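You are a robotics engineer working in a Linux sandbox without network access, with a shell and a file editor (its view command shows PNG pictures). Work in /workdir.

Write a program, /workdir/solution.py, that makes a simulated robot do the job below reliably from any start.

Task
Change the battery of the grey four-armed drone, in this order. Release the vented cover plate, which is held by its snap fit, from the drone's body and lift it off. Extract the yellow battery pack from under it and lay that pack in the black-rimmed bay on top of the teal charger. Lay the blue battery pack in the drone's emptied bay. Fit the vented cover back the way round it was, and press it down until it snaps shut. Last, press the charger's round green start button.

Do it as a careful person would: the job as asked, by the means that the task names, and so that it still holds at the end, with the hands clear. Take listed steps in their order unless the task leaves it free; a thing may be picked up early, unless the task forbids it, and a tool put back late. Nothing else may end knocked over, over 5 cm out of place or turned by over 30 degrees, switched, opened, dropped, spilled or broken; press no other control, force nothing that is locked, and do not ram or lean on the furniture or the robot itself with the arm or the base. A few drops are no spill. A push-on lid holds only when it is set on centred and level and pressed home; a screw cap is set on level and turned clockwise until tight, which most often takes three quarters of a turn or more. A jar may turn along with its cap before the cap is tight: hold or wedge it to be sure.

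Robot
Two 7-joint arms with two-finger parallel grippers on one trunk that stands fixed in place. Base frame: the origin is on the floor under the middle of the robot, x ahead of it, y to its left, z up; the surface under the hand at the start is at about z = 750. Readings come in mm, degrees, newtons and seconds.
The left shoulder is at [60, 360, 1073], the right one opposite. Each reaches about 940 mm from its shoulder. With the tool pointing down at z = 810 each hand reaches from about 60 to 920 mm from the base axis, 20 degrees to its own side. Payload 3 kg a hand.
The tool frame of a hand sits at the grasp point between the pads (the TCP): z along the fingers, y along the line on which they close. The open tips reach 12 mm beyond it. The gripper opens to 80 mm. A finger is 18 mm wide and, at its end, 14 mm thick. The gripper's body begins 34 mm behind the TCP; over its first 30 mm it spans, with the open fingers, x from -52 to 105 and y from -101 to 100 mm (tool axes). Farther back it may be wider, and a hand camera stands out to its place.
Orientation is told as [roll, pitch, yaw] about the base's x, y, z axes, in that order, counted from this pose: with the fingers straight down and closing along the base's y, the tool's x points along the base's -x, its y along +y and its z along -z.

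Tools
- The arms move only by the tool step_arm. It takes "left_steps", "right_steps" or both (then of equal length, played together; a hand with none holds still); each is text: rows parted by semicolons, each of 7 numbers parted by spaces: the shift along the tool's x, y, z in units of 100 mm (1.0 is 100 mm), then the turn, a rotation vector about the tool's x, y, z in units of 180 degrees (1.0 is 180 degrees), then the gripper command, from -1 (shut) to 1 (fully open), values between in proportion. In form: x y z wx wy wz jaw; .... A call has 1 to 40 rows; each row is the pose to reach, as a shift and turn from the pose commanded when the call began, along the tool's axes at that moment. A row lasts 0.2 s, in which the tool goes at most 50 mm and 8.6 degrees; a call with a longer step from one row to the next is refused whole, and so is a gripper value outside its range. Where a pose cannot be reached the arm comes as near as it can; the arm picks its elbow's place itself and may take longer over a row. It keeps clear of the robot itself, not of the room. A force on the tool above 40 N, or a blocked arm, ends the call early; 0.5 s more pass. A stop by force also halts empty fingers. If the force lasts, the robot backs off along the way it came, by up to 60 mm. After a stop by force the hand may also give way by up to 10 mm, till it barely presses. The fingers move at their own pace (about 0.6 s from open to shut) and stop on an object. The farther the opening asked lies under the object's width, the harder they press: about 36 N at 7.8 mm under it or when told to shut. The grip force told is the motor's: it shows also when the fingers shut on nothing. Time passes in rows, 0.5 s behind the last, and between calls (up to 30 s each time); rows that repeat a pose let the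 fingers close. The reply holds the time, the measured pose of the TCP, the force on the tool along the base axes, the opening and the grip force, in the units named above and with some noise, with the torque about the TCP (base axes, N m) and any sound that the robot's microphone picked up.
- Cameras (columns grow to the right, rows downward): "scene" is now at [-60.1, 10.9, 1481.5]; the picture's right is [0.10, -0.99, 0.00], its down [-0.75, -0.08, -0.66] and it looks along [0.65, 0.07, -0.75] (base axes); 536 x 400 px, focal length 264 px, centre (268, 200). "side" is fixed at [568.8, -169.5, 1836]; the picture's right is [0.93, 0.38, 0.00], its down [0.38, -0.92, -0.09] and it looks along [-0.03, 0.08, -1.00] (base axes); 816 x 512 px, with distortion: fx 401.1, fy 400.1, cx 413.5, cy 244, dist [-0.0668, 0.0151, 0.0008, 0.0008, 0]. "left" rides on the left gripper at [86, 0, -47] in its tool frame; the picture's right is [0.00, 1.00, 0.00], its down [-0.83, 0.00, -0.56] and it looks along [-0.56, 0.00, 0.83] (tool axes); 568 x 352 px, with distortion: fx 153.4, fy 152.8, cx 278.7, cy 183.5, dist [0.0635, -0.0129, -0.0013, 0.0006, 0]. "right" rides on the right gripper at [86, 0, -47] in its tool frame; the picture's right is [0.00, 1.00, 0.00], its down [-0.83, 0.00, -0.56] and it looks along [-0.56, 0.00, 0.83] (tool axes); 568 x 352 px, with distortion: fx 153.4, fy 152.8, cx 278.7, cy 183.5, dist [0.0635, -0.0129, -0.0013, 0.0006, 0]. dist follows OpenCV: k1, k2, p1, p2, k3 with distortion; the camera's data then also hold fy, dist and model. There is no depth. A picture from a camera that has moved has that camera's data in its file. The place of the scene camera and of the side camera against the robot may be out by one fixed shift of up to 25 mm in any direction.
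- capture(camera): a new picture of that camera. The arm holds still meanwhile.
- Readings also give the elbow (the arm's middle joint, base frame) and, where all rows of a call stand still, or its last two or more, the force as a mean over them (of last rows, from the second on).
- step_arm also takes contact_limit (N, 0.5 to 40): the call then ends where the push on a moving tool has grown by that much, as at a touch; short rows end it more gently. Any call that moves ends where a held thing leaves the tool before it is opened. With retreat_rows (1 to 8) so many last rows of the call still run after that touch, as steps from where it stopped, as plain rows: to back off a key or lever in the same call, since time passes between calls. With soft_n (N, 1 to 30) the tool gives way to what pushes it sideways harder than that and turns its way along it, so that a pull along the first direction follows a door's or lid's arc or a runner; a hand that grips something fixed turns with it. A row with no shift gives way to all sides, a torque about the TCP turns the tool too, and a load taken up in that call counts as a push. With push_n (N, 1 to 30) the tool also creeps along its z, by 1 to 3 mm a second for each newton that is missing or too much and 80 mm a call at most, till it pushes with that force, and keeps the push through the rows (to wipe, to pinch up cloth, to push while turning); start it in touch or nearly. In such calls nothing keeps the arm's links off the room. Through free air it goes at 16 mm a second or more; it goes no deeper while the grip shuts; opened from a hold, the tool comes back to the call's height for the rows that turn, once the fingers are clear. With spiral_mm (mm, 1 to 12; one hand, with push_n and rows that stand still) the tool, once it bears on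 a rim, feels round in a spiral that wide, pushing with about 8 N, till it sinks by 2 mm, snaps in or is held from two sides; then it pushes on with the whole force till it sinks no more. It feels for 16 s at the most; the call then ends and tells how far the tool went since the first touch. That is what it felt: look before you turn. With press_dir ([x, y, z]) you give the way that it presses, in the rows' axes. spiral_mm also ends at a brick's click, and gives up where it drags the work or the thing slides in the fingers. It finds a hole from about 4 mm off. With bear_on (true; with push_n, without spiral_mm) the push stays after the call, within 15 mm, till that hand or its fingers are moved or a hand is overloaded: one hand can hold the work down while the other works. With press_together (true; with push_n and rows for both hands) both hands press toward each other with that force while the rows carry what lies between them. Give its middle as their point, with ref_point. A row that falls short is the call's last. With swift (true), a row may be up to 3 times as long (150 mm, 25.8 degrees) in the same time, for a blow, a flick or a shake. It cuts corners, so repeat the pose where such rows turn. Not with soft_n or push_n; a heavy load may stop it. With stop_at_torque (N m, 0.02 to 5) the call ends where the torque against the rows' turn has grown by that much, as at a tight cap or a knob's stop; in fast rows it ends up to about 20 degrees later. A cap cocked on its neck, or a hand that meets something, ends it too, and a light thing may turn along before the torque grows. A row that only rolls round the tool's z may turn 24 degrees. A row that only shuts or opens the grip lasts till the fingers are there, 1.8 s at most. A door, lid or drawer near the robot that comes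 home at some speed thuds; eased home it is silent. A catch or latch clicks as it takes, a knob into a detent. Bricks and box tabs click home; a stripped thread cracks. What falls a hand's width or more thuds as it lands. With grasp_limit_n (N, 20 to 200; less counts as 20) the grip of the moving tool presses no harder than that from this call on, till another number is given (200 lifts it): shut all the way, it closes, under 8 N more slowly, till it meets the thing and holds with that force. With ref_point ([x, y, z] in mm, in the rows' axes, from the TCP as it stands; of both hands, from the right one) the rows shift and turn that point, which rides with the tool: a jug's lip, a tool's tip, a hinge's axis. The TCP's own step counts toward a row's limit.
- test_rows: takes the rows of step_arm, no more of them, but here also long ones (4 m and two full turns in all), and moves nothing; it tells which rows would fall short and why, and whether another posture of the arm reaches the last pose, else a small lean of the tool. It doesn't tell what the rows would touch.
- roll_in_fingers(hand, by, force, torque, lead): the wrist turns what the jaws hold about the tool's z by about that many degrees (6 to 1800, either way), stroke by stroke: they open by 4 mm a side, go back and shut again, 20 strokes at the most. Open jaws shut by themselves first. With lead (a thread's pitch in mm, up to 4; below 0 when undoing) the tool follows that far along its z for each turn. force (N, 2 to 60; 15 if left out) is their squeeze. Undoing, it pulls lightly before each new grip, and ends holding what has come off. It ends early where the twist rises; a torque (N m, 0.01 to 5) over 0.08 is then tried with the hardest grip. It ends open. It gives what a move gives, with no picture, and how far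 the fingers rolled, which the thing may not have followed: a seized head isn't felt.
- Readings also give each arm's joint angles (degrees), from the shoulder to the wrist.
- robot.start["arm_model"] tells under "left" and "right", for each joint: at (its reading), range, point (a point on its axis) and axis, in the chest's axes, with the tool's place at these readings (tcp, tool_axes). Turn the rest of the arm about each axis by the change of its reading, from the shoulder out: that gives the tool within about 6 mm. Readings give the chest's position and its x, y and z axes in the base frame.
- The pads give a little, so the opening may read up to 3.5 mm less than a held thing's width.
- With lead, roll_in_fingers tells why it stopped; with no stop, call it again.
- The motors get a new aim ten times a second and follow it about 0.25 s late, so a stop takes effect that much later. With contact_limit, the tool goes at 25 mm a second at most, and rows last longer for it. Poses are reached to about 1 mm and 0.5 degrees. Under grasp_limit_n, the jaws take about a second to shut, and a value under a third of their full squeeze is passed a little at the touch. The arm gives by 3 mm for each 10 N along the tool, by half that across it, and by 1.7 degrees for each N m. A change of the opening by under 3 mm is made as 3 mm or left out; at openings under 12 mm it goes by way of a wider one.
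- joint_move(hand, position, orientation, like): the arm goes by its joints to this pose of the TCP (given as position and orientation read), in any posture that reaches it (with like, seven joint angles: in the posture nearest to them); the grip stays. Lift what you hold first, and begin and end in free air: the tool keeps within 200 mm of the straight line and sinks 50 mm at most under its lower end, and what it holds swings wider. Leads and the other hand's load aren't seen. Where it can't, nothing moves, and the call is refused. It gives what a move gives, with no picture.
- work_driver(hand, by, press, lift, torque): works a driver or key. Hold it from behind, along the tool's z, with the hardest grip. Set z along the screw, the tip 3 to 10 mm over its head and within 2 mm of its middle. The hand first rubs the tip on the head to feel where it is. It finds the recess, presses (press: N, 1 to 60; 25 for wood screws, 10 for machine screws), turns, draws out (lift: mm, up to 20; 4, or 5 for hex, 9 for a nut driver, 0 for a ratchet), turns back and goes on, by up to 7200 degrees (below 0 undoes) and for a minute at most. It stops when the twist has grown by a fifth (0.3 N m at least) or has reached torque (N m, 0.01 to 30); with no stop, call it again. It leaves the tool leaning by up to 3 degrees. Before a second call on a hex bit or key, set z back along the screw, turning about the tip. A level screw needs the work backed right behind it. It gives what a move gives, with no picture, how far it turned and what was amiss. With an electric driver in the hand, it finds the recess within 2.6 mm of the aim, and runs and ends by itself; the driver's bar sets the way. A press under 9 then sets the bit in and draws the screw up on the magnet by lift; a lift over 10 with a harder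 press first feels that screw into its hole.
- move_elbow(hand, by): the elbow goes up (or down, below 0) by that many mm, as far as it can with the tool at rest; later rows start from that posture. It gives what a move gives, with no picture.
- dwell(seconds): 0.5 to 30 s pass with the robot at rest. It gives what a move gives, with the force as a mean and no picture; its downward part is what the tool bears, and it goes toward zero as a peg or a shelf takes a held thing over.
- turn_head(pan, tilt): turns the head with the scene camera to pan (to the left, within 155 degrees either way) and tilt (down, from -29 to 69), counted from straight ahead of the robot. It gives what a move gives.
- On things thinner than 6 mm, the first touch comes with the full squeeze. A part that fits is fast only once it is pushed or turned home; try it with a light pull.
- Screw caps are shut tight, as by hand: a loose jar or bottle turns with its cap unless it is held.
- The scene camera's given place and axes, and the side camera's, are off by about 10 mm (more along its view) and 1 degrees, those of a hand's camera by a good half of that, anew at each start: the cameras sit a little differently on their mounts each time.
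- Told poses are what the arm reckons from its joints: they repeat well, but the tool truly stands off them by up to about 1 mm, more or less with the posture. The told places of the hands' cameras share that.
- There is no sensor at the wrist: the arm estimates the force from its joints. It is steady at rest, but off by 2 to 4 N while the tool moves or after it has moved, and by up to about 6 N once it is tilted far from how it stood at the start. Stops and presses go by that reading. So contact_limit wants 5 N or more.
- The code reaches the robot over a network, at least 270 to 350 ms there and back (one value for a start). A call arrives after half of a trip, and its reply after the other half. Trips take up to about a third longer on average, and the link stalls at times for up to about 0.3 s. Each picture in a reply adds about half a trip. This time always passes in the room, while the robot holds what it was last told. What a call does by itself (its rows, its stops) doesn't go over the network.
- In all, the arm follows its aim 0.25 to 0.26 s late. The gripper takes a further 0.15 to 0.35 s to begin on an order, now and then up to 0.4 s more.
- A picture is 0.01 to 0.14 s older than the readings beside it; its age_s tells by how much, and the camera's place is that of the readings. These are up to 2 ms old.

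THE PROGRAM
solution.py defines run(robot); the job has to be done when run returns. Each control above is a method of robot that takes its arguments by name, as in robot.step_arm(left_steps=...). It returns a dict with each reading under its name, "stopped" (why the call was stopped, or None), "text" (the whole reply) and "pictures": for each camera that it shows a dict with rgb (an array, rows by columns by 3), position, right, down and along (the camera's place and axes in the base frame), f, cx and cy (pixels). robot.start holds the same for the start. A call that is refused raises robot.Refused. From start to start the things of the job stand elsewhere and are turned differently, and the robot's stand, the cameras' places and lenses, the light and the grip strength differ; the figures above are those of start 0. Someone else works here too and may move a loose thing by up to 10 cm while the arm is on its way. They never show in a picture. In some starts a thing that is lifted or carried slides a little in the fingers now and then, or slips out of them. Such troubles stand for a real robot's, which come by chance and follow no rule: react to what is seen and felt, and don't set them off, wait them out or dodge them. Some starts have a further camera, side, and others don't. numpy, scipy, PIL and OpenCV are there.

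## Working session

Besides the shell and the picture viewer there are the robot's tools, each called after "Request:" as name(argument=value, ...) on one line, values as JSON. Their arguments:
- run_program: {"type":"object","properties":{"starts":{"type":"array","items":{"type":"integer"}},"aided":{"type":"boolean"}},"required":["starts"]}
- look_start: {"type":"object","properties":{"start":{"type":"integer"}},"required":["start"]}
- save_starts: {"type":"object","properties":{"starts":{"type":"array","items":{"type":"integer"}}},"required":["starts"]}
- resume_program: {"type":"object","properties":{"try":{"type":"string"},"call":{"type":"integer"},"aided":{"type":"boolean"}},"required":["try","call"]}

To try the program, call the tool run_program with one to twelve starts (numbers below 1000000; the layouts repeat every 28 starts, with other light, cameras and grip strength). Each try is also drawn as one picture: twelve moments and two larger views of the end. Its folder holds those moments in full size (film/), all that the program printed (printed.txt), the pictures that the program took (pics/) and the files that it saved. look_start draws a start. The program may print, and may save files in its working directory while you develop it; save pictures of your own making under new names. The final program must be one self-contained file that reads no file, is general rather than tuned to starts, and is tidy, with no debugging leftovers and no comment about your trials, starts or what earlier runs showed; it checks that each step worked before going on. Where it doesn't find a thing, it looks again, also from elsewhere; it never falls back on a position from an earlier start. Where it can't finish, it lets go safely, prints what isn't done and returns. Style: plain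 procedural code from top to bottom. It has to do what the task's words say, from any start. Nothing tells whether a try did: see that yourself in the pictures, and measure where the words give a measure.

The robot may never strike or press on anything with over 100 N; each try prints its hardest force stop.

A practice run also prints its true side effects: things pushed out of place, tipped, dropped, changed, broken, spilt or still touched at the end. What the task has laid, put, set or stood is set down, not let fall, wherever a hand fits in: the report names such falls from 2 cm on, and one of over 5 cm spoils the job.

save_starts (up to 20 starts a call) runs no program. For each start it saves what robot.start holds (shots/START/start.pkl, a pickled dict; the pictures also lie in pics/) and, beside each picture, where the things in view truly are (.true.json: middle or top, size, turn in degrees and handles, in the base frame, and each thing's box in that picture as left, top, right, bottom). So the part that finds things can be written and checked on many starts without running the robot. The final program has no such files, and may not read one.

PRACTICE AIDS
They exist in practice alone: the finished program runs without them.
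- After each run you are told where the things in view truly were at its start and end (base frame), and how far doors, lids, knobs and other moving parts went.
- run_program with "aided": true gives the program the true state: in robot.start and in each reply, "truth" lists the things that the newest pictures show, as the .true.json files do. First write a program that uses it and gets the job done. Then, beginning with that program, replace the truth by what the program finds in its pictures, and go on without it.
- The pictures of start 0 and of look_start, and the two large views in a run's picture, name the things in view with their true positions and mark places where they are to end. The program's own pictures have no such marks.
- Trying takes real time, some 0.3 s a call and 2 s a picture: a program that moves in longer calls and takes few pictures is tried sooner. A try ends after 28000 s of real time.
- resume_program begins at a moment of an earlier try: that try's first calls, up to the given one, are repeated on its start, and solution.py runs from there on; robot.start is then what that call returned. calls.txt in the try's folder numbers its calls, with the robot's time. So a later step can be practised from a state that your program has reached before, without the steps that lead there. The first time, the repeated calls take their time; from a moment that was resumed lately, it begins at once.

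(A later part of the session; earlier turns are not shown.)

View /workdir/runs/040_start50/film.png

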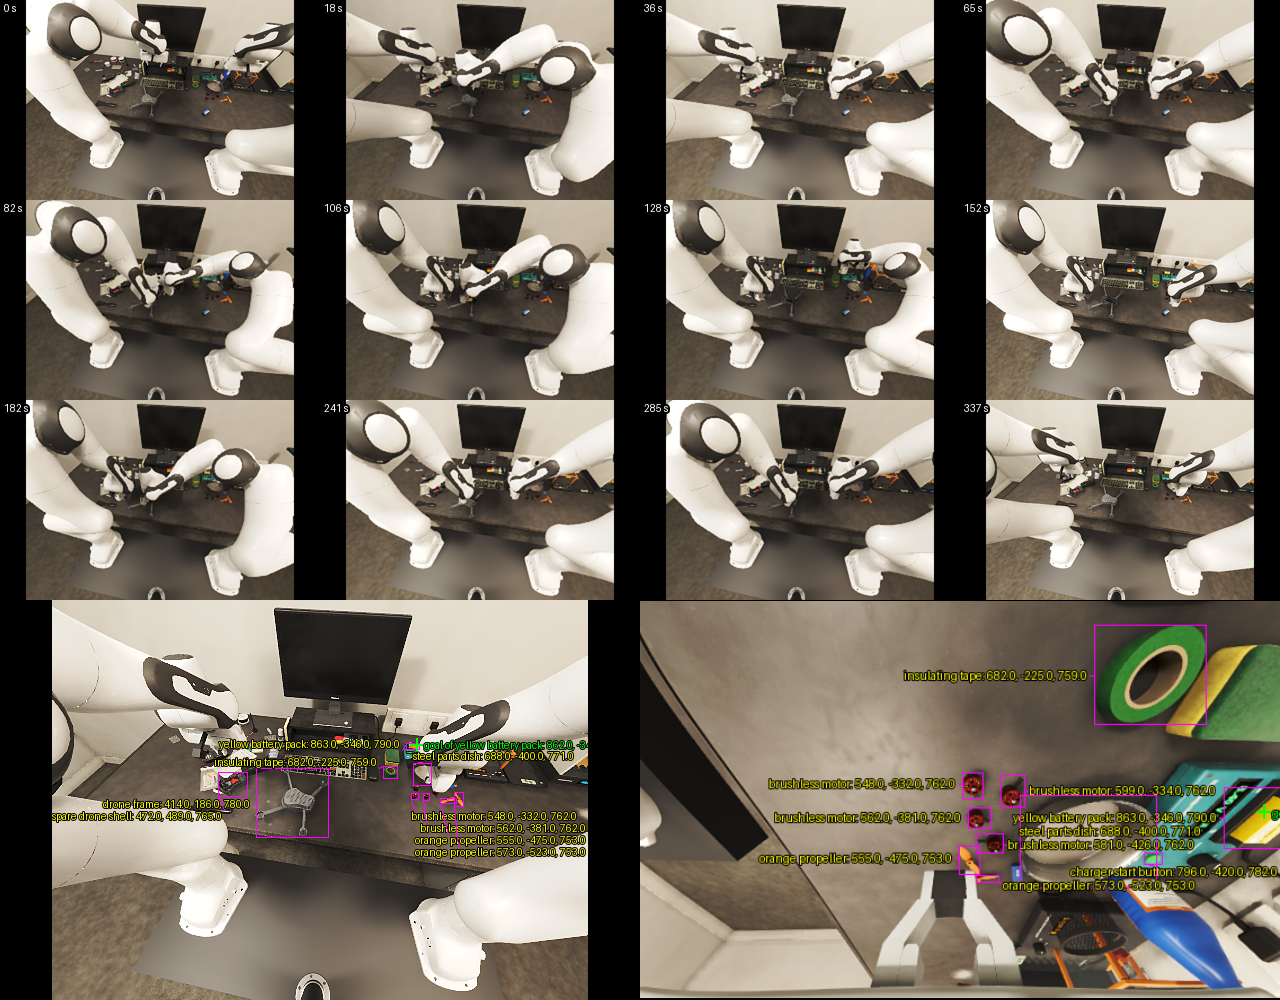

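```bash
cd /workdir; python3 dev/c.py 040 48 "== release" 32 | cut -c1-120
```

```text
== release the cover and lift it off @31
32 L 354 68 839.7|-0 0 -100  o79.9  
34 L 356 94 837.2|0 -0 -100  o79.9  
35 left #10 y[365,119,790] -90 t0 b[367,-95,760] 122 t0 d[365,119,753] -102 t v[369,120,796] -90 t0
 (cover) -> 1.38 [ 363.8 120.2 804.3 0. -0. -102.2] 0.6s
36 R 435 -201 874.8|0 0 100  o55.9  
38 R 494 14 830.4|0 -20 142  o55.9  
39 L 356 94 812.6|-0 -0 -101  o79.9  
40 L 356 93 812.5|0 0 -101  o79.9  
41 L 355 93 799.0|0 -0 -101  o79.9  
42 L 356 92 802.3|-0 -0 -101 F-2,2,8 o66.0  
43 L 356 92 802.0|-0 -0 -100  o79.7  
44 L 355 94 808.9|0 -0 -101  o79.7  
45 L 357 93 812.1|-0 -0 -101  o79.7  
46 L 356 93 798.1|0 0 -101  o79.7  
47 L 355 93 798.4|0 0 -101  o68.9  pop
48 R 478 27 775.4|0 -20 142  o55.9  
49 R 478 27 775.7|0 -20 142  o31.7  snap
50 L 356 93 798.6|0 0 -101  o68.9  
51 L 356 93 799.6|0 0 -101  o68.9  
52 L 356 93 800.3|-0 0 -101 F2,-2,-5 o69.1  
53 L 356 93 803.5|0 0 -101  o68.9  pop
54 L 356 93 809.3|-0 -0 -101  o68.9  
55 L 360 92 809.2|-0 -0 -101  o68.9  
56 R 478 27 775.8|0 -20 142  o55.7  
57 R 497 12 842.3|-0 -20 142  o55.7  
58 R 435 -199 874.2|0 0 100  o55.7  
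59 L 361 92 822.8|-0 -0 -101  o68.9  
60 L 363 127 823.6|-0 0 -101  o68.9  
61 L 366 163 822.7|0 0 -101  o68.9  
62 L 370 197 822.4|-0 0 -101  o68.9  
63 L 371 234 809.6|0 -0 -101  o68.9  
```

Request:
run_program(starts=[59,60,61,62,63,64,65,66,67,68,69,70], aided=true)

```text
start 59: the program ran to its end; ended at 313 s after 204 calls; force stops 0; side effects: none; picture: runs/041_start59/film.png
truly, at the start (base frame, mm): drone frame middle [365.0, 187.0, 780.0], turned -90.0 degrees; yellow battery pack middle [365.0, 169.0, 790.0], turned -90.0 degrees; charger bay top [812.0, -344.0, 780.0], turned -90.0 degrees; blue battery pack middle [232.0, -300.0, 760.0], turned 2.0 degrees; drone battery bay top [365.0, 169.0, 753.0], turned -102.0 degrees; charger start button middle [746.0, -420.0, 782.0], slid to -0.0 (shut 0.0, open 2.0); vented cover middle [369.0, 170.0, 796.0], turned -90.0 degrees; menu key middle [568.0, 73.0, 755.0], slid to -0.0 (shut 0.0, open 1.0); right alt key middle [567.0, 98.0, 755.0], slid to -0.0 (shut 0.0, open 1.0); right control key middle [569.0, 48.0, 755.0], slid to -0.0 (shut 0.0, open 1.0); slash key middle [586.0, 85.0, 756.0], slid to -0.0 (shut 0.0, open 1.0); dot key middle [585.0, 104.0, 756.0], slid to -0.0 (shut 0.0, open 1.0); right shift key middle [587.0, 55.0, 756.0], slid to -0.0 (shut 0.0, open 1.0); left arrow key middle [570.0, 18.0, 755.0], slid to -0.0 (shut 0.0, open 1.0); comma key middle [584.0, 122.0, 756.0], slid to -0.0 (shut 0.0, open 1.0); letter m key middle [584.0, 140.0, 756.0], slid to -0.0 (shut 0.0, open 1.0)
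truly, at the end (base frame, mm): drone frame middle [363.0, 185.0, 780.0], turned -89.0 degrees; yellow battery pack middle [812.0, -344.0, 790.0], turned -90.0 degrees; charger bay top [812.0, -344.0, 780.0], turned -90.0 degrees; blue battery pack middle [363.0, 167.0, 763.0], turned -101.0 degrees; charger start button middle [746.0, -420.0, 782.0], slid to -0.0 (shut 0.0, open 2.0); brushless motor middle [498.0, -332.0, 762.0], turned -70.0 degrees; brushless motor middle [512.0, -381.0, 762.0], turned -25.0 degrees; brushless motor middle [549.0, -334.0, 762.0], turned 60.0 degrees; brushless motor middle [531.0, -426.0, 762.0], turned -170.0 degrees; orange propeller middle [505.0, -475.0, 753.0], turned -62.0 degrees; steel parts dish middle [638.0, -400.0, 771.0], turned -90.0 degrees; insulating tape middle [632.0, -225.0, 759.0], turned -90.0 degrees; red printed clip middle [430.0, 485.0, 763.0], turned -90.0 degrees; spare drone shell middle [422.0, 489.0, 765.0], turned -90.0 degrees; printed socket block middle [398.0, 515.0, 767.0], turned -90.0 degrees; orange propeller middle [523.0, -523.0, 753.0], turned 13.0 degrees
truly, parts that move: charger start button slides from 0 (shut) to 2 (open) mm: -0 at the start, -0 to 1.6 on the way, -0 at the end; menu key slides from 0 (shut) to 1 (open) mm: -0 at the start, -0 to -0 on the way, -0 at the end; right alt key slides from 0 (shut) to 1 (open) mm: -0 at the start, -0 to -0 on the way, -0 at the end; right control key slides from 0 (shut) to 1 (open) mm: -0 at the start, -0 to -0 on the way, -0 at the end; slash key slides from 0 (shut) to 1 (open) mm: -0 at the start, -0 to -0 on the way, -0 at the end; dot key slides from 0 (shut) to 1 (open) mm: -0 at the start, -0 to -0 on the way, -0 at the end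; right shift key slides from 0 (shut) to 1 (open) mm: -0 at the start, -0 to -0 on the way, -0 at the end; left arrow key slides from 0 (shut) to 1 (open) mm: -0 at the start, -0 to -0 on the way, -0 at the end
The battery is changed and the charger started.

start 60: the program ran to its end; ended at 292 s after 200 calls; force stops 0; side effects: none; picture: runs/041_start60/film.png
truly, at the start (base frame, mm): drone frame middle [415.0, 137.0, 780.0], turned -90.0 degrees; yellow battery pack middle [415.0, 119.0, 790.0], turned -90.0 degrees; charger bay top [862.0, -394.0, 780.0], turned -90.0 degrees; blue battery pack middle [286.0, -154.0, 760.0], turned 27.0 degrees; drone battery bay top [415.0, 119.0, 753.0], turned -102.0 degrees; charger start button middle [796.0, -470.0, 782.0], slid to -0.0 (shut 0.0, open 2.0); vented cover middle [419.0, 121.0, 796.0], turned -90.0 degrees; right alt key middle [617.0, 48.0, 755.0], slid to -0.0 (shut 0.0, open 1.0); space key middle [615.0, 117.0, 755.0], slid to -0.0 (shut 0.0, open 1.0); menu key middle [618.0, 23.0, 755.0], slid to -0.0 (shut 0.0, open 1.0); comma key middle [634.0, 72.0, 756.0], slid to -0.0 (shut 0.0, open 1.0); letter m key middle [634.0, 91.0, 756.0], slid to -0.0 (shut 0.0, open 1.0); dot key middle [635.0, 54.0, 756.0], slid to -0.0 (shut 0.0, open 1.0); letter n key middle [633.0, 109.0, 756.0], slid to -0.0 (shut 0.0, open 1.0); right control key middle [619.0, -2.0, 755.0], slid to -0.0 (shut 0.0, open 1.0); slash key middle [636.0, 35.0, 756.0], slid to -0.0 (shut 0.0, open 1.0)
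truly, at the end (base frame, mm): drone frame middle [413.0, 137.0, 780.0], turned -90.0 degrees; yellow battery pack middle [863.0, -394.0, 790.0], turned -90.0 degrees; charger bay top [862.0, -394.0, 780.0], turned -90.0 degrees; blue battery pack middle [414.0, 120.0, 763.0], turned -101.0 degrees; charger start button middle [796.0, -470.0, 782.0], slid to -0.0 (shut 0.0, open 2.0); brushless motor middle [548.0, -382.0, 762.0], turned -70.0 degrees; brushless motor middle [562.0, -431.0, 762.0], turned -25.0 degrees; brushless motor middle [599.0, -384.0, 762.0], turned 60.0 degrees; brushless motor middle [581.0, -476.0, 762.0], turned -170.0 degrees; orange propeller middle [555.0, -525.0, 753.0], turned -62.0 degrees; steel parts dish middle [688.0, -450.0, 771.0], turned -90.0 degrees; insulating tape middle [682.0, -275.0, 759.0], turned -90.0 degrees; printed socket block middle [448.0, 465.0, 767.0], turned -90.0 degrees; grey printed clip middle [464.0, 453.0, 762.0], turned -90.0 degrees; red printed clip middle [480.0, 435.0, 763.0], turned -90.0 degrees; spare drone shell middle [471.0, 440.0, 765.0], turned -90.0 degrees
truly, parts that move: charger start button slides from 0 (shut) to 2 (open) mm: -0 at the start, -0 to 1.7 on the way, -0 at the end; right alt key slides from 0 (shut) to 1 (open) mm: -0 at the start, -0 to -0 on the way, -0 at the end; space key slides from 0 (shut) to 1 (open) mm: -0 at the start, -0 to -0 on the way, -0 at the end; menu key slides from 0 (shut) to 1 (open) mm: -0 at the start, -0 to -0 on the way, -0 at the end; comma key slides from 0 (shut) to 1 (open) mm: -0 at the start, -0 to -0 on the way, -0 at the end; letter m key slides from 0 (shut) to 1 (open) mm: -0 at the start, -0 to -0 on the way, -0 at the end;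 dot key slides from 0 (shut) to 1 (open) mm: -0 at the start, -0 to -0 on the way, -0 at the end; letter n key slides from 0 (shut) to 1 (open) mm: -0 at the start, -0 to -0 on the way, -0 at the end
The battery is changed and the charger started.

start 61: the program ran to its end; ended at 264 s after 171 calls; force stops 0; side effects: none; picture: runs/041_start61/film.png
truly, at the start (base frame, mm): drone frame middle [365.0, 187.0, 780.0], turned -90.0 degrees; yellow battery pack middle [365.0, 169.0, 790.0], turned -90.0 degrees; charger bay top [812.0, -344.0, 780.0], turned -90.0 degrees; blue battery pack middle [437.0, -207.0, 760.0], turned 23.0 degrees; charger start button middle [746.0, -420.0, 782.0], slid to -0.0 (shut 0.0, open 2.0); desktop computer middle [823.0, 88.0, 1091.0], turned -88.0 degrees; computer power button middle [785.0, 21.0, 897.0], slid to -0.0 (shut 0.0, open 2.0); alcohol spray trigger middle [754.0, -515.0, 930.0], turned to -0.0 degrees (shut 0.0, open 20.0); brushless motor middle [512.0, -381.0, 762.0], turned -25.0 degrees; earbud case lid middle [755.0, 60.0, 815.0], turned to -0.0 degrees (shut 0.0, open 110.0); brushless motor middle [549.0, -334.0, 762.0], turned 60.0 degrees; brushless motor middle [531.0, -426.0, 762.0], turned -170.0 degrees; brushless motor middle [498.0, -332.0, 762.0], turned -70.0 degrees; earbud case middle [755.0, 38.0, 815.0], turned -88.0 degrees; monitor riser middle [803.0, 87.0, 819.0], turned -88.0 degrees; steel parts dish middle [638.0, -400.0, 771.0], turned -90.0 degrees
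truly, at the end (base frame, mm): drone frame middle [363.0, 186.0, 780.0], turned -90.0 degrees; yellow battery pack middle [811.0, -344.0, 790.0], turned -90.0 degrees; charger bay top [812.0, -344.0, 780.0], turned -90.0 degrees; blue battery pack middle [364.0, 169.0, 763.0], turned -102.0 degrees; charger start button middle [746.0, -420.0, 782.0], slid to -0.0 (shut 0.0, open 2.0); brushless motor middle [498.0, -332.0, 762.0], turned -70.0 degrees; brushless motor middle [512.0, -381.0, 762.0], turned -25.0 degrees; brushless motor middle [549.0, -334.0, 762.0], turned 60.0 degrees; brushless motor middle [531.0, -426.0, 762.0], turned -170.0 degrees; orange propeller middle [505.0, -475.0, 753.0], turned -62.0 degrees; steel parts dish middle [638.0, -400.0, 771.0], turned -90.0 degrees; insulating tape middle [632.0, -225.0, 759.0], turned -90.0 degrees; red printed clip middle [430.0, 485.0, 763.0], turned -90.0 degrees; spare drone shell middle [421.0, 490.0, 765.0], turned -90.0 degrees; grey printed clip middle [414.0, 503.0, 762.0], turned -90.0 degrees; printed socket block middle [398.0, 515.0, 767.0], turned -90.0 degrees
truly, parts that move: charger start button slides from 0 (shut) to 2 (open) mm: -0 at the start, -0 to 1.5 on the way, -0 at the end; computer power button slides from 0 (shut) to 2 (open) mm: -0 at the start, -0 to -0 on the way, -0 at the end; alcohol spray trigger turns from 0 (shut) to 20 (open) degrees: -0 at the start, -0 to -0 on the way, -0 at the end; earbud case lid turns from 0 (shut) to 110 (open) degrees: -0 at the start, -0 to -0 on the way, -0 at the end; pouch flap turns from 93 (shut) to 0 (open) degrees: -0 at the start, -0 to -0 on the way, -0 at the end; space key slides from 0 (shut) to 1 (open) mm: -0 at the start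, -0 to -0 on the way, -0 at the end; left alt key slides from 0 (shut) to 1 (open) mm: -0 at the start, -0 to -0 on the way, -0 at the end; right alt key slides from 0 (shut) to 1 (open) mm: -0 at the start, -0 to -0 on the way, -0 at the end
Trying to lay the blue pack in the drone: the blue pack slipped out of the fingers.
The battery is changed and the charger started.

start 62: the program ran to its end; ended at 296 s after 185 calls; force stops 0; side effects: none; picture: runs/041_start62/film.png
truly, at the start (base frame, mm): drone frame middle [365.0, 187.0, 780.0], turned -90.0 degrees; yellow battery pack middle [365.0, 169.0, 790.0], turned -90.0 degrees; charger bay top [812.0, -344.0, 780.0], turned -90.0 degrees; blue battery pack middle [235.0, -135.0, 760.0], turned -147.0 degrees; drone battery bay top [365.0, 169.0, 753.0], turned -102.0 degrees; charger start button middle [746.0, -420.0, 782.0], slid to -0.0 (shut 0.0, open 2.0); brushless motor middle [549.0, -334.0, 762.0], turned 60.0 degrees; comma key middle [584.0, 122.0, 756.0], slid to -0.0 (shut 0.0, open 1.0); right alt key middle [567.0, 98.0, 755.0], slid to -0.0 (shut 0.0, open 1.0); dot key middle [585.0, 104.0, 756.0], slid to -0.0 (shut 0.0, open 1.0); letter m key middle [584.0, 140.0, 756.0], slid to -0.0 (shut 0.0, open 1.0); letter l key middle [603.0, 113.0, 757.0], slid to -0.0 (shut 0.0, open 1.0); letter k key middle [602.0, 132.0, 757.0], slid to -0.0 (shut 0.0, open 1.0); slash key middle [586.0, 85.0, 756.0], slid to -0.0 (shut 0.0, open 1.0); letter n key middle [583.0, 159.0, 756.0], slid to -0.0 (shut 0.0, open 1.0); semicolon key middle [603.0, 95.0, 757.0], slid to -0.0 (shut 0.0, open 1.0)
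truly, at the end (base frame, mm): drone frame middle [365.0, 186.0, 780.0], turned -90.0 degrees; yellow battery pack middle [812.0, -344.0, 790.0], turned -90.0 degrees; charger bay top [812.0, -344.0, 780.0], turned -90.0 degrees; blue battery pack middle [366.0, 169.0, 763.0], turned -102.0 degrees; drone battery bay top [365.0, 169.0, 753.0], turned -102.0 degrees; charger start button middle [746.0, -420.0, 782.0], slid to -0.0 (shut 0.0, open 2.0); brushless motor middle [498.0, -332.0, 762.0], turned -70.0 degrees; brushless motor middle [512.0, -381.0, 762.0], turned -25.0 degrees; brushless motor middle [549.0, -334.0, 762.0], turned 60.0 degrees; brushless motor middle [531.0, -426.0, 762.0], turned -170.0 degrees; orange propeller middle [505.0, -475.0, 753.0], turned -62.0 degrees; steel parts dish middle [638.0, -400.0, 771.0], turned -90.0 degrees; insulating tape middle [632.0, -225.0, 759.0], turned -90.0 degrees; red printed clip middle [430.0, 485.0, 763.0], turned -90.0 degrees; spare drone shell middle [422.0, 489.0, 765.0], turned -90.0 degrees; grey printed clip middle [414.0, 503.0, 762.0], turned -90.0 degrees
truly, parts that move: charger start button slides from 0 (shut) to 2 (open) mm: -0 at the start, -0 to 1.4 on the way, -0 at the end; comma key slides from 0 (shut) to 1 (open) mm: -0 at the start, -0 to -0 on the way, -0 at the end; right alt key slides from 0 (shut) to 1 (open) mm: -0 at the start, -0 to -0 on the way, -0 at the end; dot key slides from 0 (shut) to 1 (open) mm: -0 at the start, -0 to -0 on the way, -0 at the end; letter m key slides from 0 (shut) to 1 (open) mm: -0 at the start, -0 to -0 on the way, -0 at the end; letter l key slides from 0 (shut) to 1 (open) mm: -0 at the start, -0 to -0 on the way, -0 at the end; letter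 k key slides from 0 (shut) to 1 (open) mm: -0 at the start, -0 to -0 on the way, -0 at the end; slash key slides from 0 (shut) to 1 (open) mm: -0 at the start, -0 to -0 on the way, -0 at the end
The battery is changed and the charger started.

start 63: the program ran to its end; ended at 281 s after 176 calls; force stops 0; side effects: none; picture: runs/041_start63/film.png
truly, at the start (base frame, mm): drone frame middle [365.0, 187.0, 780.0], turned -90.0 degrees; yellow battery pack middle [365.0, 169.0, 790.0], turned -90.0 degrees; charger bay top [812.0, -344.0, 780.0], turned -90.0 degrees; blue battery pack middle [251.0, -72.0, 760.0], turned 21.0 degrees; charger start button middle [746.0, -420.0, 782.0], slid to -0.0 (shut 0.0, open 2.0); brushless motor middle [498.0, -332.0, 762.0], turned -70.0 degrees; brushless motor middle [549.0, -334.0, 762.0], turned 60.0 degrees; brushless motor middle [512.0, -381.0, 762.0], turned -25.0 degrees; insulating tape middle [632.0, -225.0, 759.0], turned -90.0 degrees; letter g key middle [600.0, 187.0, 757.0], slid to -0.0 (shut 0.0, open 1.0); letter t key middle [618.0, 192.0, 758.0], slid to -0.0 (shut 0.0, open 1.0); letter f key middle [599.0, 206.0, 757.0], slid to -0.0 (shut 0.0, open 1.0); letter y key middle [618.0, 174.0, 758.0], slid to -0.0 (shut 0.0, open 1.0); letter h key middle [601.0, 169.0, 757.0], slid to -0.0 (shut 0.0, open 1.0); letter v key middle [582.0, 196.0, 756.0], slid to -0.0 (shut 0.0, open 1.0); letter b key middle [582.0, 177.0, 756.0], slid to -0.0 (shut 0.0, open 1.0)
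truly, at the end (base frame, mm): drone frame middle [364.0, 187.0, 780.0], turned -89.0 degrees; yellow battery pack middle [812.0, -344.0, 790.0], turned -90.0 degrees; charger bay top [812.0, -344.0, 780.0], turned -90.0 degrees; blue battery pack middle [365.0, 170.0, 763.0], turned -102.0 degrees; charger start button middle [746.0, -420.0, 782.0], slid to -0.0 (shut 0.0, open 2.0); brushless motor middle [498.0, -332.0, 762.0], turned -70.0 degrees; brushless motor middle [512.0, -381.0, 762.0], turned -25.0 degrees; brushless motor middle [549.0, -334.0, 762.0], turned 60.0 degrees; brushless motor middle [531.0, -426.0, 762.0], turned -170.0 degrees; orange propeller middle [505.0, -475.0, 753.0], turned -62.0 degrees; steel parts dish middle [638.0, -400.0, 771.0], turned -90.0 degrees; insulating tape middle [632.0, -225.0, 759.0], turned -90.0 degrees; red printed clip middle [430.0, 485.0, 763.0], turned -90.0 degrees; spare drone shell middle [422.0, 489.0, 765.0], turned -90.0 degrees; grey printed clip middle [414.0, 503.0, 762.0], turned -90.0 degrees; printed socket block middle [398.0, 515.0, 767.0], turned -90.0 degrees
truly, parts that move: charger start button slides from 0 (shut) to 2 (open) mm: -0 at the start, -0 to 1.4 on the way, -0 at the end; letter g key slides from 0 (shut) to 1 (open) mm: -0 at the start, -0 to -0 on the way, -0 at the end; letter t key slides from 0 (shut) to 1 (open) mm: -0 at the start, -0 to -0 on the way, -0 at the end; letter f key slides from 0 (shut) to 1 (open) mm: -0 at the start, -0 to -0 on the way, -0 at the end; letter y key slides from 0 (shut) to 1 (open) mm: -0 at the start, -0 to -0 on the way, -0 at the end; letter h key slides from 0 (shut) to 1 (open) mm: -0 at the start, -0 to -0 on the way, -0 at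 the end; letter v key slides from 0 (shut) to 1 (open) mm: -0 at the start, -0 to -0 on the way, -0 at the end; letter b key slides from 0 (shut) to 1 (open) mm: -0 at the start, -0 to -0 on the way, -0 at the end
Trying to lay the blue pack in the drone: the blue pack slipped out of the fingers.
The battery is changed and the charger started.

start 64: the program ran to its end; ended at 249 s after 169 calls; force stops 0; side effects: none; picture: runs/041_start64/film.png
truly, at the start (base frame, mm): drone frame middle [415.0, 237.0, 780.0], turned -90.0 degrees; yellow battery pack middle [415.0, 219.0, 790.0], turned -90.0 degrees; charger bay top [862.0, -294.0, 780.0], turned -90.0 degrees; blue battery pack middle [465.0, -42.0, 760.0], turned -176.0 degrees; drone battery bay top [415.0, 219.0, 753.0], turned -102.0 degrees; charger start button middle [796.0, -370.0, 782.0], slid to -0.0 (shut 0.0, open 2.0); brushless motor middle [548.0, -282.0, 762.0], turned -70.0 degrees; brushless motor middle [599.0, -284.0, 762.0], turned 60.0 degrees; brushless motor middle [562.0, -331.0, 762.0], turned -25.0 degrees; insulating tape middle [682.0, -175.0, 759.0], turned -90.0 degrees; desktop computer middle [873.0, 137.0, 1091.0], turned -88.0 degrees; brushless motor middle [581.0, -376.0, 762.0], turned -170.0 degrees; computer power button middle [835.0, 71.0, 897.0], slid to -0.0 (shut 0.0, open 2.0); steel parts dish middle [688.0, -350.0, 771.0], turned -90.0 degrees; wireless mouse middle [664.0, -93.0, 765.0], turned -87.0 degrees; mouse menu button middle [690.0, -103.0, 767.0], slid to -0.0 (shut 0.0, open 1.0)
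truly, at the end (base frame, mm): drone frame middle [415.0, 237.0, 780.0], turned -90.0 degrees; yellow battery pack middle [862.0, -294.0, 790.0], turned -90.0 degrees; charger bay top [862.0, -294.0, 780.0], turned -90.0 degrees; blue battery pack middle [415.0, 218.0, 763.0], turned -102.0 degrees; drone battery bay top [415.0, 220.0, 753.0], turned -102.0 degrees; charger start button middle [796.0, -370.0, 782.0], slid to -0.0 (shut 0.0, open 2.0); brushless motor middle [548.0, -282.0, 762.0], turned -70.0 degrees; brushless motor middle [562.0, -331.0, 762.0], turned -25.0 degrees; brushless motor middle [599.0, -284.0, 762.0], turned 60.0 degrees; brushless motor middle [581.0, -376.0, 762.0], turned -170.0 degrees; orange propeller middle [555.0, -425.0, 753.0], turned -62.0 degrees; steel parts dish middle [688.0, -350.0, 771.0], turned -90.0 degrees; insulating tape middle [682.0, -175.0, 759.0], turned -90.0 degrees; orange propeller middle [573.0, -473.0, 753.0], turned 13.0 degrees; wireless mouse middle [664.0, -93.0, 765.0], turned -87.0 degrees; usb stick middle [643.0, -455.0, 754.0], turned -75.0 degrees
truly, parts that move: charger start button slides from 0 (shut) to 2 (open) mm: -0 at the start, -0 to 1.4 on the way, -0 at the end; computer power button slides from 0 (shut) to 2 (open) mm: -0 at the start, -0 to -0 on the way, -0 at the end; mouse menu button slides from 0 (shut) to 1 (open) mm: -0 at the start, -0 to -0 on the way, -0 at the end; space key slides from 0 (shut) to 1 (open) mm: -0 at the start, -0 to -0 on the way, -0 at the end; right alt key slides from 0 (shut) to 1 (open) mm: -0 at the start, -0 to -0 on the way, -0 at the end; left alt key slides from 0 (shut) to 1 (open) mm: -0 at the start, -0 to -0 on the way, -0 at the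 end; letter n key slides from 0 (shut) to 1 (open) mm: -0 at the start, -0 to -0 on the way, -0 at the end; letter b key slides from 0 (shut) to 1 (open) mm: -0 at the start, -0 to -0 on the way, -0 at the end
The battery is changed and the charger started.

start 65: the program ran to its end; ended at 236 s after 156 calls; force stops 0; side effects: none; picture: runs/041_start65/film.png
truly, at the start (base frame, mm): drone frame middle [365.0, 187.0, 780.0], turned -90.0 degrees; yellow battery pack middle [365.0, 169.0, 790.0], turned -90.0 degrees; charger bay top [812.0, -344.0, 780.0], turned -90.0 degrees; blue battery pack middle [466.0, -80.0, 760.0], turned 8.0 degrees; drone battery bay top [365.0, 169.0, 753.0], turned -102.0 degrees; charger start button middle [746.0, -420.0, 782.0], slid to -0.0 (shut 0.0, open 2.0); vented cover middle [369.0, 170.0, 796.0], turned -90.0 degrees; space key middle [565.0, 167.0, 755.0], slid to -0.0 (shut 0.0, open 1.0); left alt key middle [562.0, 236.0, 755.0], slid to -0.0 (shut 0.0, open 1.0); letter v key middle [582.0, 196.0, 756.0], slid to -0.0 (shut 0.0, open 1.0); letter c key middle [581.0, 214.0, 756.0], slid to -0.0 (shut 0.0, open 1.0); letter b key middle [582.0, 177.0, 756.0], slid to -0.0 (shut 0.0, open 1.0); function key middle [561.0, 262.0, 755.0], slid to -0.0 (shut 0.0, open 1.0); letter x key middle [580.0, 233.0, 756.0], slid to -0.0 (shut 0.0, open 1.0); letter n key middle [583.0, 159.0, 756.0], slid to -0.0 (shut 0.0, open 1.0); letter z key middle [580.0, 251.0, 756.0], slid to -0.0 (shut 0.0, open 1.0)
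truly, at the end (base frame, mm): drone frame middle [364.0, 189.0, 780.0], turned -90.0 degrees; yellow battery pack middle [410.0, -84.0, 760.0], turned -87.0 degrees; charger bay top [812.0, -344.0, 780.0], turned -90.0 degrees; blue battery pack middle [463.0, -80.0, 760.0], turned 7.0 degrees; charger start button middle [746.0, -420.0, 782.0], slid to -0.0 (shut 0.0, open 2.0); vented cover middle [368.0, 172.0, 797.0], turned -91.0 degrees; keypad point key middle [574.0, -81.0, 755.0], slid to -0.0 (shut 0.0, open 1.0); keypad zero key middle [573.0, -53.0, 755.0], slid to -0.0 (shut 0.0, open 1.0); keypad enter key middle [584.0, -99.0, 756.0], slid to -0.0 (shut 0.0, open 1.0); right arrow key middle [572.0, -19.0, 755.0], slid to -0.0 (shut 0.0, open 1.0); keypad three key middle [592.0, -80.0, 756.0], slid to -0.0 (shut 0.0, open 1.0); down arrow key middle [571.0, 0.0, 755.0], slid to -0.0 (shut 0.0, open 1.0); keypad two key middle [591.0, -61.0, 756.0], slid to -0.0 (shut 0.0, open 1.0); keypad one key middle [591.0, -43.0, 756.0], slid to -0.0 (shut 0.0, open 1.0); left arrow key middle [570.0, 18.0, 755.0], slid to -0.0 (shut 0.0, open 1.0); up arrow key middle [589.0, 0.0, 756.0], slid to -0.0 (shut 0.0, open 1.0)
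truly, parts that move: charger start button slides from 0 (shut) to 2 (open) mm: -0 at the start, -0 to -0 on the way, -0 at the end; space key slides from 0 (shut) to 1 (open) mm: -0 at the start, -0 to -0 on the way, -0 at the end; left alt key slides from 0 (shut) to 1 (open) mm: -0 at the start, -0 to -0 on the way, -0 at the end; letter v key slides from 0 (shut) to 1 (open) mm: -0 at the start, -0 to -0 on the way, -0 at the end; letter c key slides from 0 (shut) to 1 (open) mm: -0 at the start, -0 to -0 on the way, -0 at the end; letter b key slides from 0 (shut) to 1 (open) mm: -0 at the start, -0 to -0 on the way, -0 at the end; function key slides from 0 (shut) to 1 (open) mm: -0 at the start, -0 to -0 on the way, -0 at the end; letter x key slides from 0 (shut) to 1 (open) mm: -0 at the start, -0 to -0 on the way, -0 at the end
Trying to lay the yellow pack in the charger: the yellow pack slipped out of the fingers.
Trying to lay the yellow pack in the charger: the fingers missed the yellow pack.
Trying to lay the yellow pack in the charger: the fingers missed the yellow pack.
Trying to lay the yellow pack in the charger: the fingers missed the yellow pack.
Trying to lay the yellow pack in the charger: the fingers missed the yellow pack.
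Trying to lay the yellow pack in the charger: the fingers missed the yellow pack.
Trying to lay the yellow pack in the charger: the fingers missed the yellow pack.
Trying to lay the yellow pack in the charger: the fingers missed the yellow pack.
Not done: lay the yellow pack in the charger; lay the blue pack in the drone; snap the cover back on; press the start button; draw the hand back.

start 66: the program ran to its end; ended at 266 s after 166 calls; force stops 0; side effects: none; picture: runs/041_start66/film.png
truly, at the start (base frame, mm): drone frame middle [365.0, 187.0, 780.0], turned -90.0 degrees; yellow battery pack middle [365.0, 169.0, 790.0], turned -90.0 degrees; charger bay top [812.0, -344.0, 780.0], turned -90.0 degrees; blue battery pack middle [473.0, -262.0, 760.0], turned 144.0 degrees; drone battery bay top [365.0, 169.0, 753.0], turned -102.0 degrees; charger start button middle [746.0, -420.0, 782.0], slid to -0.0 (shut 0.0, open 2.0); brushless motor middle [512.0, -381.0, 762.0], turned -25.0 degrees; alcohol spray trigger middle [754.0, -515.0, 930.0], turned to -0.0 degrees (shut 0.0, open 20.0); brushless motor middle [549.0, -334.0, 762.0], turned 60.0 degrees; brushless motor middle [531.0, -426.0, 762.0], turned -170.0 degrees; brushless motor middle [498.0, -332.0, 762.0], turned -70.0 degrees; steel parts dish middle [638.0, -400.0, 771.0], turned -90.0 degrees; orange propeller middle [505.0, -475.0, 753.0], turned -62.0 degrees; desktop computer middle [823.0, 88.0, 1091.0], turned -88.0 degrees; usb stick middle [593.0, -505.0, 754.0], turned -75.0 degrees; pen pot middle [670.0, -522.0, 799.0], turned -90.0 degrees
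truly, at the end (base frame, mm): drone frame middle [364.0, 186.0, 780.0], turned -90.0 degrees; yellow battery pack middle [811.0, -345.0, 790.0], turned -90.0 degrees; charger bay top [812.0, -344.0, 780.0], turned -90.0 degrees; blue battery pack middle [364.0, 169.0, 763.0], turned -102.0 degrees; charger start button middle [746.0, -420.0, 782.0], slid to -0.0 (shut 0.0, open 2.0); brushless motor middle [498.0, -332.0, 762.0], turned -70.0 degrees; brushless motor middle [512.0, -381.0, 762.0], turned -25.0 degrees; brushless motor middle [549.0, -334.0, 762.0], turned 60.0 degrees; brushless motor middle [531.0, -426.0, 762.0], turned -170.0 degrees; orange propeller middle [505.0, -475.0, 753.0], turned -62.0 degrees; steel parts dish middle [638.0, -400.0, 771.0], turned -90.0 degrees; insulating tape middle [632.0, -225.0, 759.0], turned -90.0 degrees; red printed clip middle [430.0, 485.0, 763.0], turned -90.0 degrees; spare drone shell middle [421.0, 490.0, 765.0], turned -90.0 degrees; grey printed clip middle [414.0, 503.0, 762.0], turned -90.0 degrees; printed socket block middle [398.0, 515.0, 767.0], turned -90.0 degrees
truly, parts that move: charger start button slides from 0 (shut) to 2 (open) mm: -0 at the start, -0 to 1.4 on the way, -0 at the end; alcohol spray trigger turns from 0 (shut) to 20 (open) degrees: -0 at the start, -0 to -0 on the way, -0 at the end; pouch flap turns from 93 (shut) to 0 (open) degrees: -0 at the start, -0 to -0 on the way, -0 at the end; space key slides from 0 (shut) to 1 (open) mm: -0 at the start, -0 to -0 on the way, -0 at the end; right alt key slides from 0 (shut) to 1 (open) mm: -0 at the start, -0 to -0 on the way, -0 at the end; left alt key slides from 0 (shut) to 1 (open) mm: -0 at the start, -0 to -0 on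 the way, -0 at the end; letter n key slides from 0 (shut) to 1 (open) mm: -0 at the start, -0 to -0 on the way, -0 at the end; letter b key slides from 0 (shut) to 1 (open) mm: -0 at the start, -0 to -0 on the way, -0 at the end
The battery is changed and the charger started.

start 67: the program ran to its end; ended at 322 s after 207 calls; force stops 0; side effects: none; picture: runs/041_start67/film.png
truly, at the start (base frame, mm): drone frame middle [365.0, 187.0, 780.0], turned -90.0 degrees; yellow battery pack middle [365.0, 169.0, 790.0], turned -90.0 degrees; charger bay top [812.0, -344.0, 780.0], turned -90.0 degrees; blue battery pack middle [344.0, -240.0, 760.0], turned -40.0 degrees; drone battery bay top [365.0, 169.0, 753.0], turned -102.0 degrees; charger start button middle [746.0, -420.0, 782.0], slid to -0.0 (shut 0.0, open 2.0); brushless motor middle [549.0, -334.0, 762.0], turned 60.0 degrees; brushless motor middle [498.0, -332.0, 762.0], turned -70.0 degrees; insulating tape middle [632.0, -225.0, 759.0], turned -90.0 degrees; brushless motor middle [512.0, -381.0, 762.0], turned -25.0 degrees; steel parts dish middle [638.0, -400.0, 771.0], turned -90.0 degrees; brushless motor middle [531.0, -426.0, 762.0], turned -170.0 degrees; mouse menu button middle [640.0, -153.0, 767.0], slid to -0.0 (shut 0.0, open 1.0); wireless mouse middle [614.0, -143.0, 765.0], turned -87.0 degrees; alcohol spray trigger middle [754.0, -515.0, 930.0], turned to -0.0 degrees (shut 0.0, open 20.0); sponge middle [730.0, -235.0, 766.0]
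truly, at the end (base frame, mm): drone frame middle [364.0, 186.0, 780.0], turned -90.0 degrees; yellow battery pack middle [812.0, -344.0, 790.0], turned -90.0 degrees; charger bay top [812.0, -344.0, 780.0], turned -90.0 degrees; blue battery pack middle [364.0, 167.0, 763.0], turned -102.0 degrees; charger start button middle [746.0, -420.0, 782.0], slid to -0.0 (shut 0.0, open 2.0); brushless motor middle [498.0, -332.0, 762.0], turned -70.0 degrees; brushless motor middle [512.0, -381.0, 762.0], turned -25.0 degrees; brushless motor middle [549.0, -334.0, 762.0], turned 60.0 degrees; brushless motor middle [531.0, -426.0, 762.0], turned -170.0 degrees; orange propeller middle [505.0, -475.0, 753.0], turned -62.0 degrees; steel parts dish middle [638.0, -400.0, 771.0], turned -90.0 degrees; insulating tape middle [632.0, -225.0, 759.0], turned -90.0 degrees; red printed clip middle [430.0, 485.0, 763.0], turned -90.0 degrees; spare drone shell middle [422.0, 489.0, 765.0], turned -90.0 degrees; grey printed clip middle [414.0, 503.0, 762.0], turned -90.0 degrees; printed socket block middle [398.0, 515.0, 767.0], turned -90.0 degrees
truly, parts that move: charger start button slides from 0 (shut) to 2 (open) mm: -0 at the start, -0 to 1.7 on the way, -0 at the end; mouse menu button slides from 0 (shut) to 1 (open) mm: -0 at the start, -0 to -0 on the way, -0 at the end; alcohol spray trigger turns from 0 (shut) to 20 (open) degrees: -0 at the start, -0 to -0 on the way, -0 at the end; space key slides from 0 (shut) to 1 (open) mm: -0 at the start, -0 to -0 on the way, -0 at the end; left alt key slides from 0 (shut) to 1 (open) mm: -0 at the start, -0 to -0 on the way, -0 at the end; function key slides from 0 (shut) to 1 (open) mm: -0 at the start, -0 to -0 on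 the way, -0 at the end; letter v key slides from 0 (shut) to 1 (open) mm: -0 at the start, -0 to -0 on the way, -0 at the end; letter b key slides from 0 (shut) to 1 (open) mm: -0 at the start, -0 to -0 on the way, -0 at the end
Trying to lay the blue pack in the drone: the blue pack slipped out of the fingers.
Trying to lay the blue pack in the drone: the blue pack slipped out of the fingers.
The battery is changed and the charger started.

start 68: the program ran to its end; ended at 285 s after 186 calls; force stops 0; side effects: none; picture: runs/041_start68/film.png
truly, at the start (base frame, mm): drone frame middle [415.0, 187.0, 780.0], turned -90.0 degrees; yellow battery pack middle [415.0, 169.0, 790.0], turned -90.0 degrees; charger bay top [862.0, -344.0, 780.0], turned -90.0 degrees; blue battery pack middle [522.0, -146.0, 760.0], turned -108.0 degrees; charger start button middle [796.0, -420.0, 782.0], slid to -0.0 (shut 0.0, open 2.0); comma key middle [634.0, 122.0, 756.0], slid to -0.0 (shut 0.0, open 1.0); dot key middle [635.0, 104.0, 756.0], slid to -0.0 (shut 0.0, open 1.0); letter m key middle [634.0, 140.0, 756.0], slid to -0.0 (shut 0.0, open 1.0); letter l key middle [653.0, 113.0, 757.0], slid to -0.0 (shut 0.0, open 1.0); letter k key middle [652.0, 132.0, 757.0], slid to -0.0 (shut 0.0, open 1.0); right alt key middle [617.0, 98.0, 755.0], slid to -0.0 (shut 0.0, open 1.0); semicolon key middle [653.0, 95.0, 757.0], slid to -0.0 (shut 0.0, open 1.0); letter j key middle [651.0, 150.0, 757.0], slid to -0.0 (shut 0.0, open 1.0); slash key middle [636.0, 85.0, 756.0], slid to -0.0 (shut 0.0, open 1.0); letter n key middle [633.0, 159.0, 756.0], slid to -0.0 (shut 0.0, open 1.0); computer power button middle [835.0, 21.0, 897.0],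 slid to -0.0 (shut 0.0, open 2.0)
truly, at the end (base frame, mm): drone frame middle [415.0, 187.0, 780.0], turned -90.0 degrees; yellow battery pack middle [861.0, -344.0, 790.0], turned -90.0 degrees; charger bay top [862.0, -344.0, 780.0], turned -90.0 degrees; blue battery pack middle [414.0, 170.0, 763.0], turned -102.0 degrees; charger start button middle [796.0, -420.0, 782.0], slid to -0.0 (shut 0.0, open 2.0); brushless motor middle [548.0, -332.0, 762.0], turned -70.0 degrees; brushless motor middle [562.0, -381.0, 762.0], turned -25.0 degrees; brushless motor middle [599.0, -334.0, 762.0], turned 60.0 degrees; brushless motor middle [581.0, -426.0, 762.0], turned -170.0 degrees; orange propeller middle [555.0, -475.0, 753.0], turned -62.0 degrees; steel parts dish middle [688.0, -400.0, 771.0], turned -90.0 degrees; insulating tape middle [682.0, -225.0, 759.0], turned -90.0 degrees; printed socket block middle [448.0, 515.0, 767.0], turned -90.0 degrees; spare drone shell middle [472.0, 489.0, 765.0], turned -90.0 degrees; red printed clip middle [480.0, 485.0, 763.0], turned -90.0 degrees; grey printed clip middle [464.0, 503.0, 762.0], turned -90.0 degrees
truly, parts that move: charger start button slides from 0 (shut) to 2 (open) mm: -0 at the start, -0 to 1.8 on the way, -0 at the end; comma key slides from 0 (shut) to 1 (open) mm: -0 at the start, -0 to -0 on the way, -0 at the end; dot key slides from 0 (shut) to 1 (open) mm: -0 at the start, -0 to -0 on the way, -0 at the end; letter m key slides from 0 (shut) to 1 (open) mm: -0 at the start, -0 to -0 on the way, -0 at the end; letter l key slides from 0 (shut) to 1 (open) mm: -0 at the start, -0 to -0 on the way, -0 at the end; letter k key slides from 0 (shut) to 1 (open) mm: -0 at the start,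 -0 to -0 on the way, -0 at the end; right alt key slides from 0 (shut) to 1 (open) mm: -0 at the start, -0 to -0 on the way, -0 at the end; semicolon key slides from 0 (shut) to 1 (open) mm: -0 at the start, -0 to -0 on the way, -0 at the end
The battery is changed and the charger started.

start 69: the program ran to its end; ended at 1497 s after 426 calls; force stops 0; side effects: none; picture: runs/041_start69/film.png
truly, at the start (base frame, mm): drone frame middle [365.0, 137.0, 780.0], turned -90.0 degrees; yellow battery pack middle [365.0, 119.0, 790.0], turned -90.0 degrees; charger bay top [812.0, -394.0, 780.0], turned -90.0 degrees; blue battery pack middle [368.0, -227.0, 760.0], turned 112.0 degrees; drone battery bay top [365.0, 119.0, 753.0], turned -102.0 degrees; charger start button middle [746.0, -470.0, 782.0], slid to -0.0 (shut 0.0, open 2.0); lid middle [728.0, 293.0, 848.0], turned -115.0 degrees; pocket notebook middle [749.0, 259.0, 821.0], turned -88.0 degrees; desktop computer middle [823.0, 38.0, 1091.0], turned -88.0 degrees; computer power button middle [785.0, -29.0, 897.0], slid to -0.0 (shut 0.0, open 2.0); brushless motor middle [498.0, -382.0, 762.0], turned -70.0 degrees; f three key middle [656.0, 177.0, 760.0], slid to -0.0 (shut 0.0, open 1.0); f four key middle [656.0, 159.0, 760.0], slid to -0.0 (shut 0.0, open 1.0); f two key middle [655.0, 196.0, 760.0], slid to -0.0 (shut 0.0, open 1.0); f five key middle [657.0, 133.0, 760.0], slid to -0.0 (shut 0.0, open 1.0); four key middle [634.0, 171.0, 759.0], slid to -0.0 (shut 0.0, open 1.0)
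truly, at the end (base frame, mm): drone frame middle [364.0, 133.0, 780.0], turned -92.0 degrees; yellow battery pack middle [811.0, -394.0, 790.0], turned -90.0 degrees; charger bay top [812.0, -394.0, 780.0], turned -90.0 degrees; blue battery pack middle [363.0, 115.0, 763.0], turned -105.0 degrees; drone battery bay top [363.0, 116.0, 753.0], turned -104.0 degrees; charger start button middle [746.0, -470.0, 782.0], slid to -0.0 (shut 0.0, open 2.0); brushless motor middle [498.0, -382.0, 762.0], turned -70.0 degrees; brushless motor middle [512.0, -431.0, 762.0], turned -25.0 degrees; brushless motor middle [549.0, -384.0, 762.0], turned 60.0 degrees; brushless motor middle [531.0, -476.0, 762.0], turned -170.0 degrees; orange propeller middle [505.0, -525.0, 753.0], turned -62.0 degrees; steel parts dish middle [638.0, -450.0, 771.0], turned -90.0 degrees; insulating tape middle [632.0, -275.0, 759.0], turned -90.0 degrees; printed socket block middle [398.0, 465.0, 767.0], turned -90.0 degrees; red printed clip middle [430.0, 435.0, 763.0], turned -90.0 degrees; spare drone shell middle [421.0, 440.0, 765.0], turned -90.0 degrees
truly, parts that move: charger start button slides from 0 (shut) to 2 (open) mm: -0 at the start, -0 to 1.8 on the way, -0 at the end; computer power button slides from 0 (shut) to 2 (open) mm: -0 at the start, -0 to -0 on the way, -0 at the end; f three key slides from 0 (shut) to 1 (open) mm: -0 at the start, -0 to -0 on the way, -0 at the end; f four key slides from 0 (shut) to 1 (open) mm: -0 at the start, -0 to -0 on the way, -0 at the end; f two key slides from 0 (shut) to 1 (open) mm: -0 at the start, -0 to -0 on the way, -0 at the end; f five key slides from 0 (shut) to 1 (open) mm: -0 at the start, -0 to -0 on the way, -0 at the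 end; four key slides from 0 (shut) to 1 (open) mm: -0 at the start, -0 to -0 on the way, -0 at the end; space key slides from 0 (shut) to 1 (open) mm: -0 at the start, -0 to -0 on the way, -0 at the end
Trying to snap the cover back on: the cover slipped out of the fingers.
Trying to snap the cover back on: the cover is nowhere to be seen.
Trying to snap the cover back on: the cover is nowhere to be seen.
Trying to snap the cover back on: the cover slipped out of the fingers.
Trying to snap the cover back on: the cover is nowhere to be seen.
Trying to snap the cover back on: the cover is nowhere to be seen.
Trying to snap the cover back on: the cover is nowhere to be seen.
The battery is changed and the charger started.

start 70: the program ran to its end; ended at 253 s after 169 calls; force stops 0; side effects: none; picture: runs/041_start70/film.png
truly, at the start (base frame, mm): drone frame middle [415.0, 137.0, 780.0], turned -90.0 degrees; yellow battery pack middle [415.0, 119.0, 790.0], turned -90.0 degrees; charger bay top [862.0, -394.0, 780.0], turned -90.0 degrees; blue battery pack middle [408.0, -334.0, 760.0], turned -150.0 degrees; drone battery bay top [415.0, 119.0, 753.0], turned -102.0 degrees; charger start button middle [796.0, -470.0, 782.0], slid to -0.0 (shut 0.0, open 2.0); computer power button middle [835.0, -29.0, 897.0], slid to -0.0 (shut 0.0, open 2.0); desktop computer middle [873.0, 38.0, 1091.0], turned -88.0 degrees; slash key middle [636.0, 35.0, 756.0], slid to -0.0 (shut 0.0, open 1.0); dot key middle [635.0, 54.0, 756.0], slid to -0.0 (shut 0.0, open 1.0); right alt key middle [617.0, 48.0, 755.0], slid to -0.0 (shut 0.0, open 1.0); semicolon key middle [653.0, 45.0, 757.0], slid to -0.0 (shut 0.0, open 1.0); menu key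 middle [618.0, 23.0, 755.0], slid to -0.0 (shut 0.0, open 1.0); quote key middle [654.0, 27.0, 757.0], slid to -0.0 (shut 0.0, open 1.0); letter l key middle [653.0, 64.0, 757.0], slid to -0.0 (shut 0.0, open 1.0); comma key middle [634.0, 72.0, 756.0], slid to -0.0 (shut 0.0, open 1.0)
truly, at the end (base frame, mm): drone frame middle [414.0, 137.0, 780.0], turned -90.0 degrees; yellow battery pack middle [862.0, -394.0, 790.0], turned -90.0 degrees; charger bay top [862.0, -394.0, 780.0], turned -90.0 degrees; blue battery pack middle [413.0, 119.0, 763.0], turned -102.0 degrees; drone battery bay top [414.0, 120.0, 753.0], turned -102.0 degrees; charger start button middle [796.0, -470.0, 782.0], slid to -0.0 (shut 0.0, open 2.0); brushless motor middle [548.0, -382.0, 762.0], turned -70.0 degrees; brushless motor middle [562.0, -431.0, 762.0], turned -25.0 degrees; brushless motor middle [599.0, -384.0, 762.0], turned 60.0 degrees; brushless motor middle [581.0, -476.0, 762.0], turned -170.0 degrees; orange propeller middle [555.0, -525.0, 753.0], turned -62.0 degrees; steel parts dish middle [688.0, -450.0, 771.0], turned -90.0 degrees; insulating tape middle [682.0, -275.0, 759.0], turned -90.0 degrees; printed socket block middle [448.0, 465.0, 767.0], turned -90.0 degrees; grey printed clip middle [464.0, 453.0, 762.0], turned -90.0 degrees; red printed clip middle [480.0, 435.0, 763.0], turned -90.0 degrees
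truly, parts that move: charger start button slides from 0 (shut) to 2 (open) mm: -0 at the start, -0 to 1.8 on the way, -0 at the end; computer power button slides from 0 (shut) to 2 (open) mm: -0 at the start, -0 to -0 on the way, -0 at the end; slash key slides from 0 (shut) to 1 (open) mm: -0 at the start, -0 to -0 on the way, -0 at the end; dot key slides from 0 (shut) to 1 (open) mm: -0 at the start, -0 to -0 on the way, -0 at the end; right alt key slides from 0 (shut) to 1 (open) mm: -0 at the start, -0 to -0 on the way, -0 at the end; semicolon key slides from 0 (shut) to 1 (open) mm: -0 at the start, -0 to -0 on the way, -0 at the end; menu key slides from 0 (shut) to 1 (open) mm: -0 at the start, -0 to -0 on the way, -0 at the end; quote key slides from 0 (shut) to 1 (open) mm: -0 at the start, -0 to -0 on the way, -0 at the end
The battery is changed and the charger started.
```

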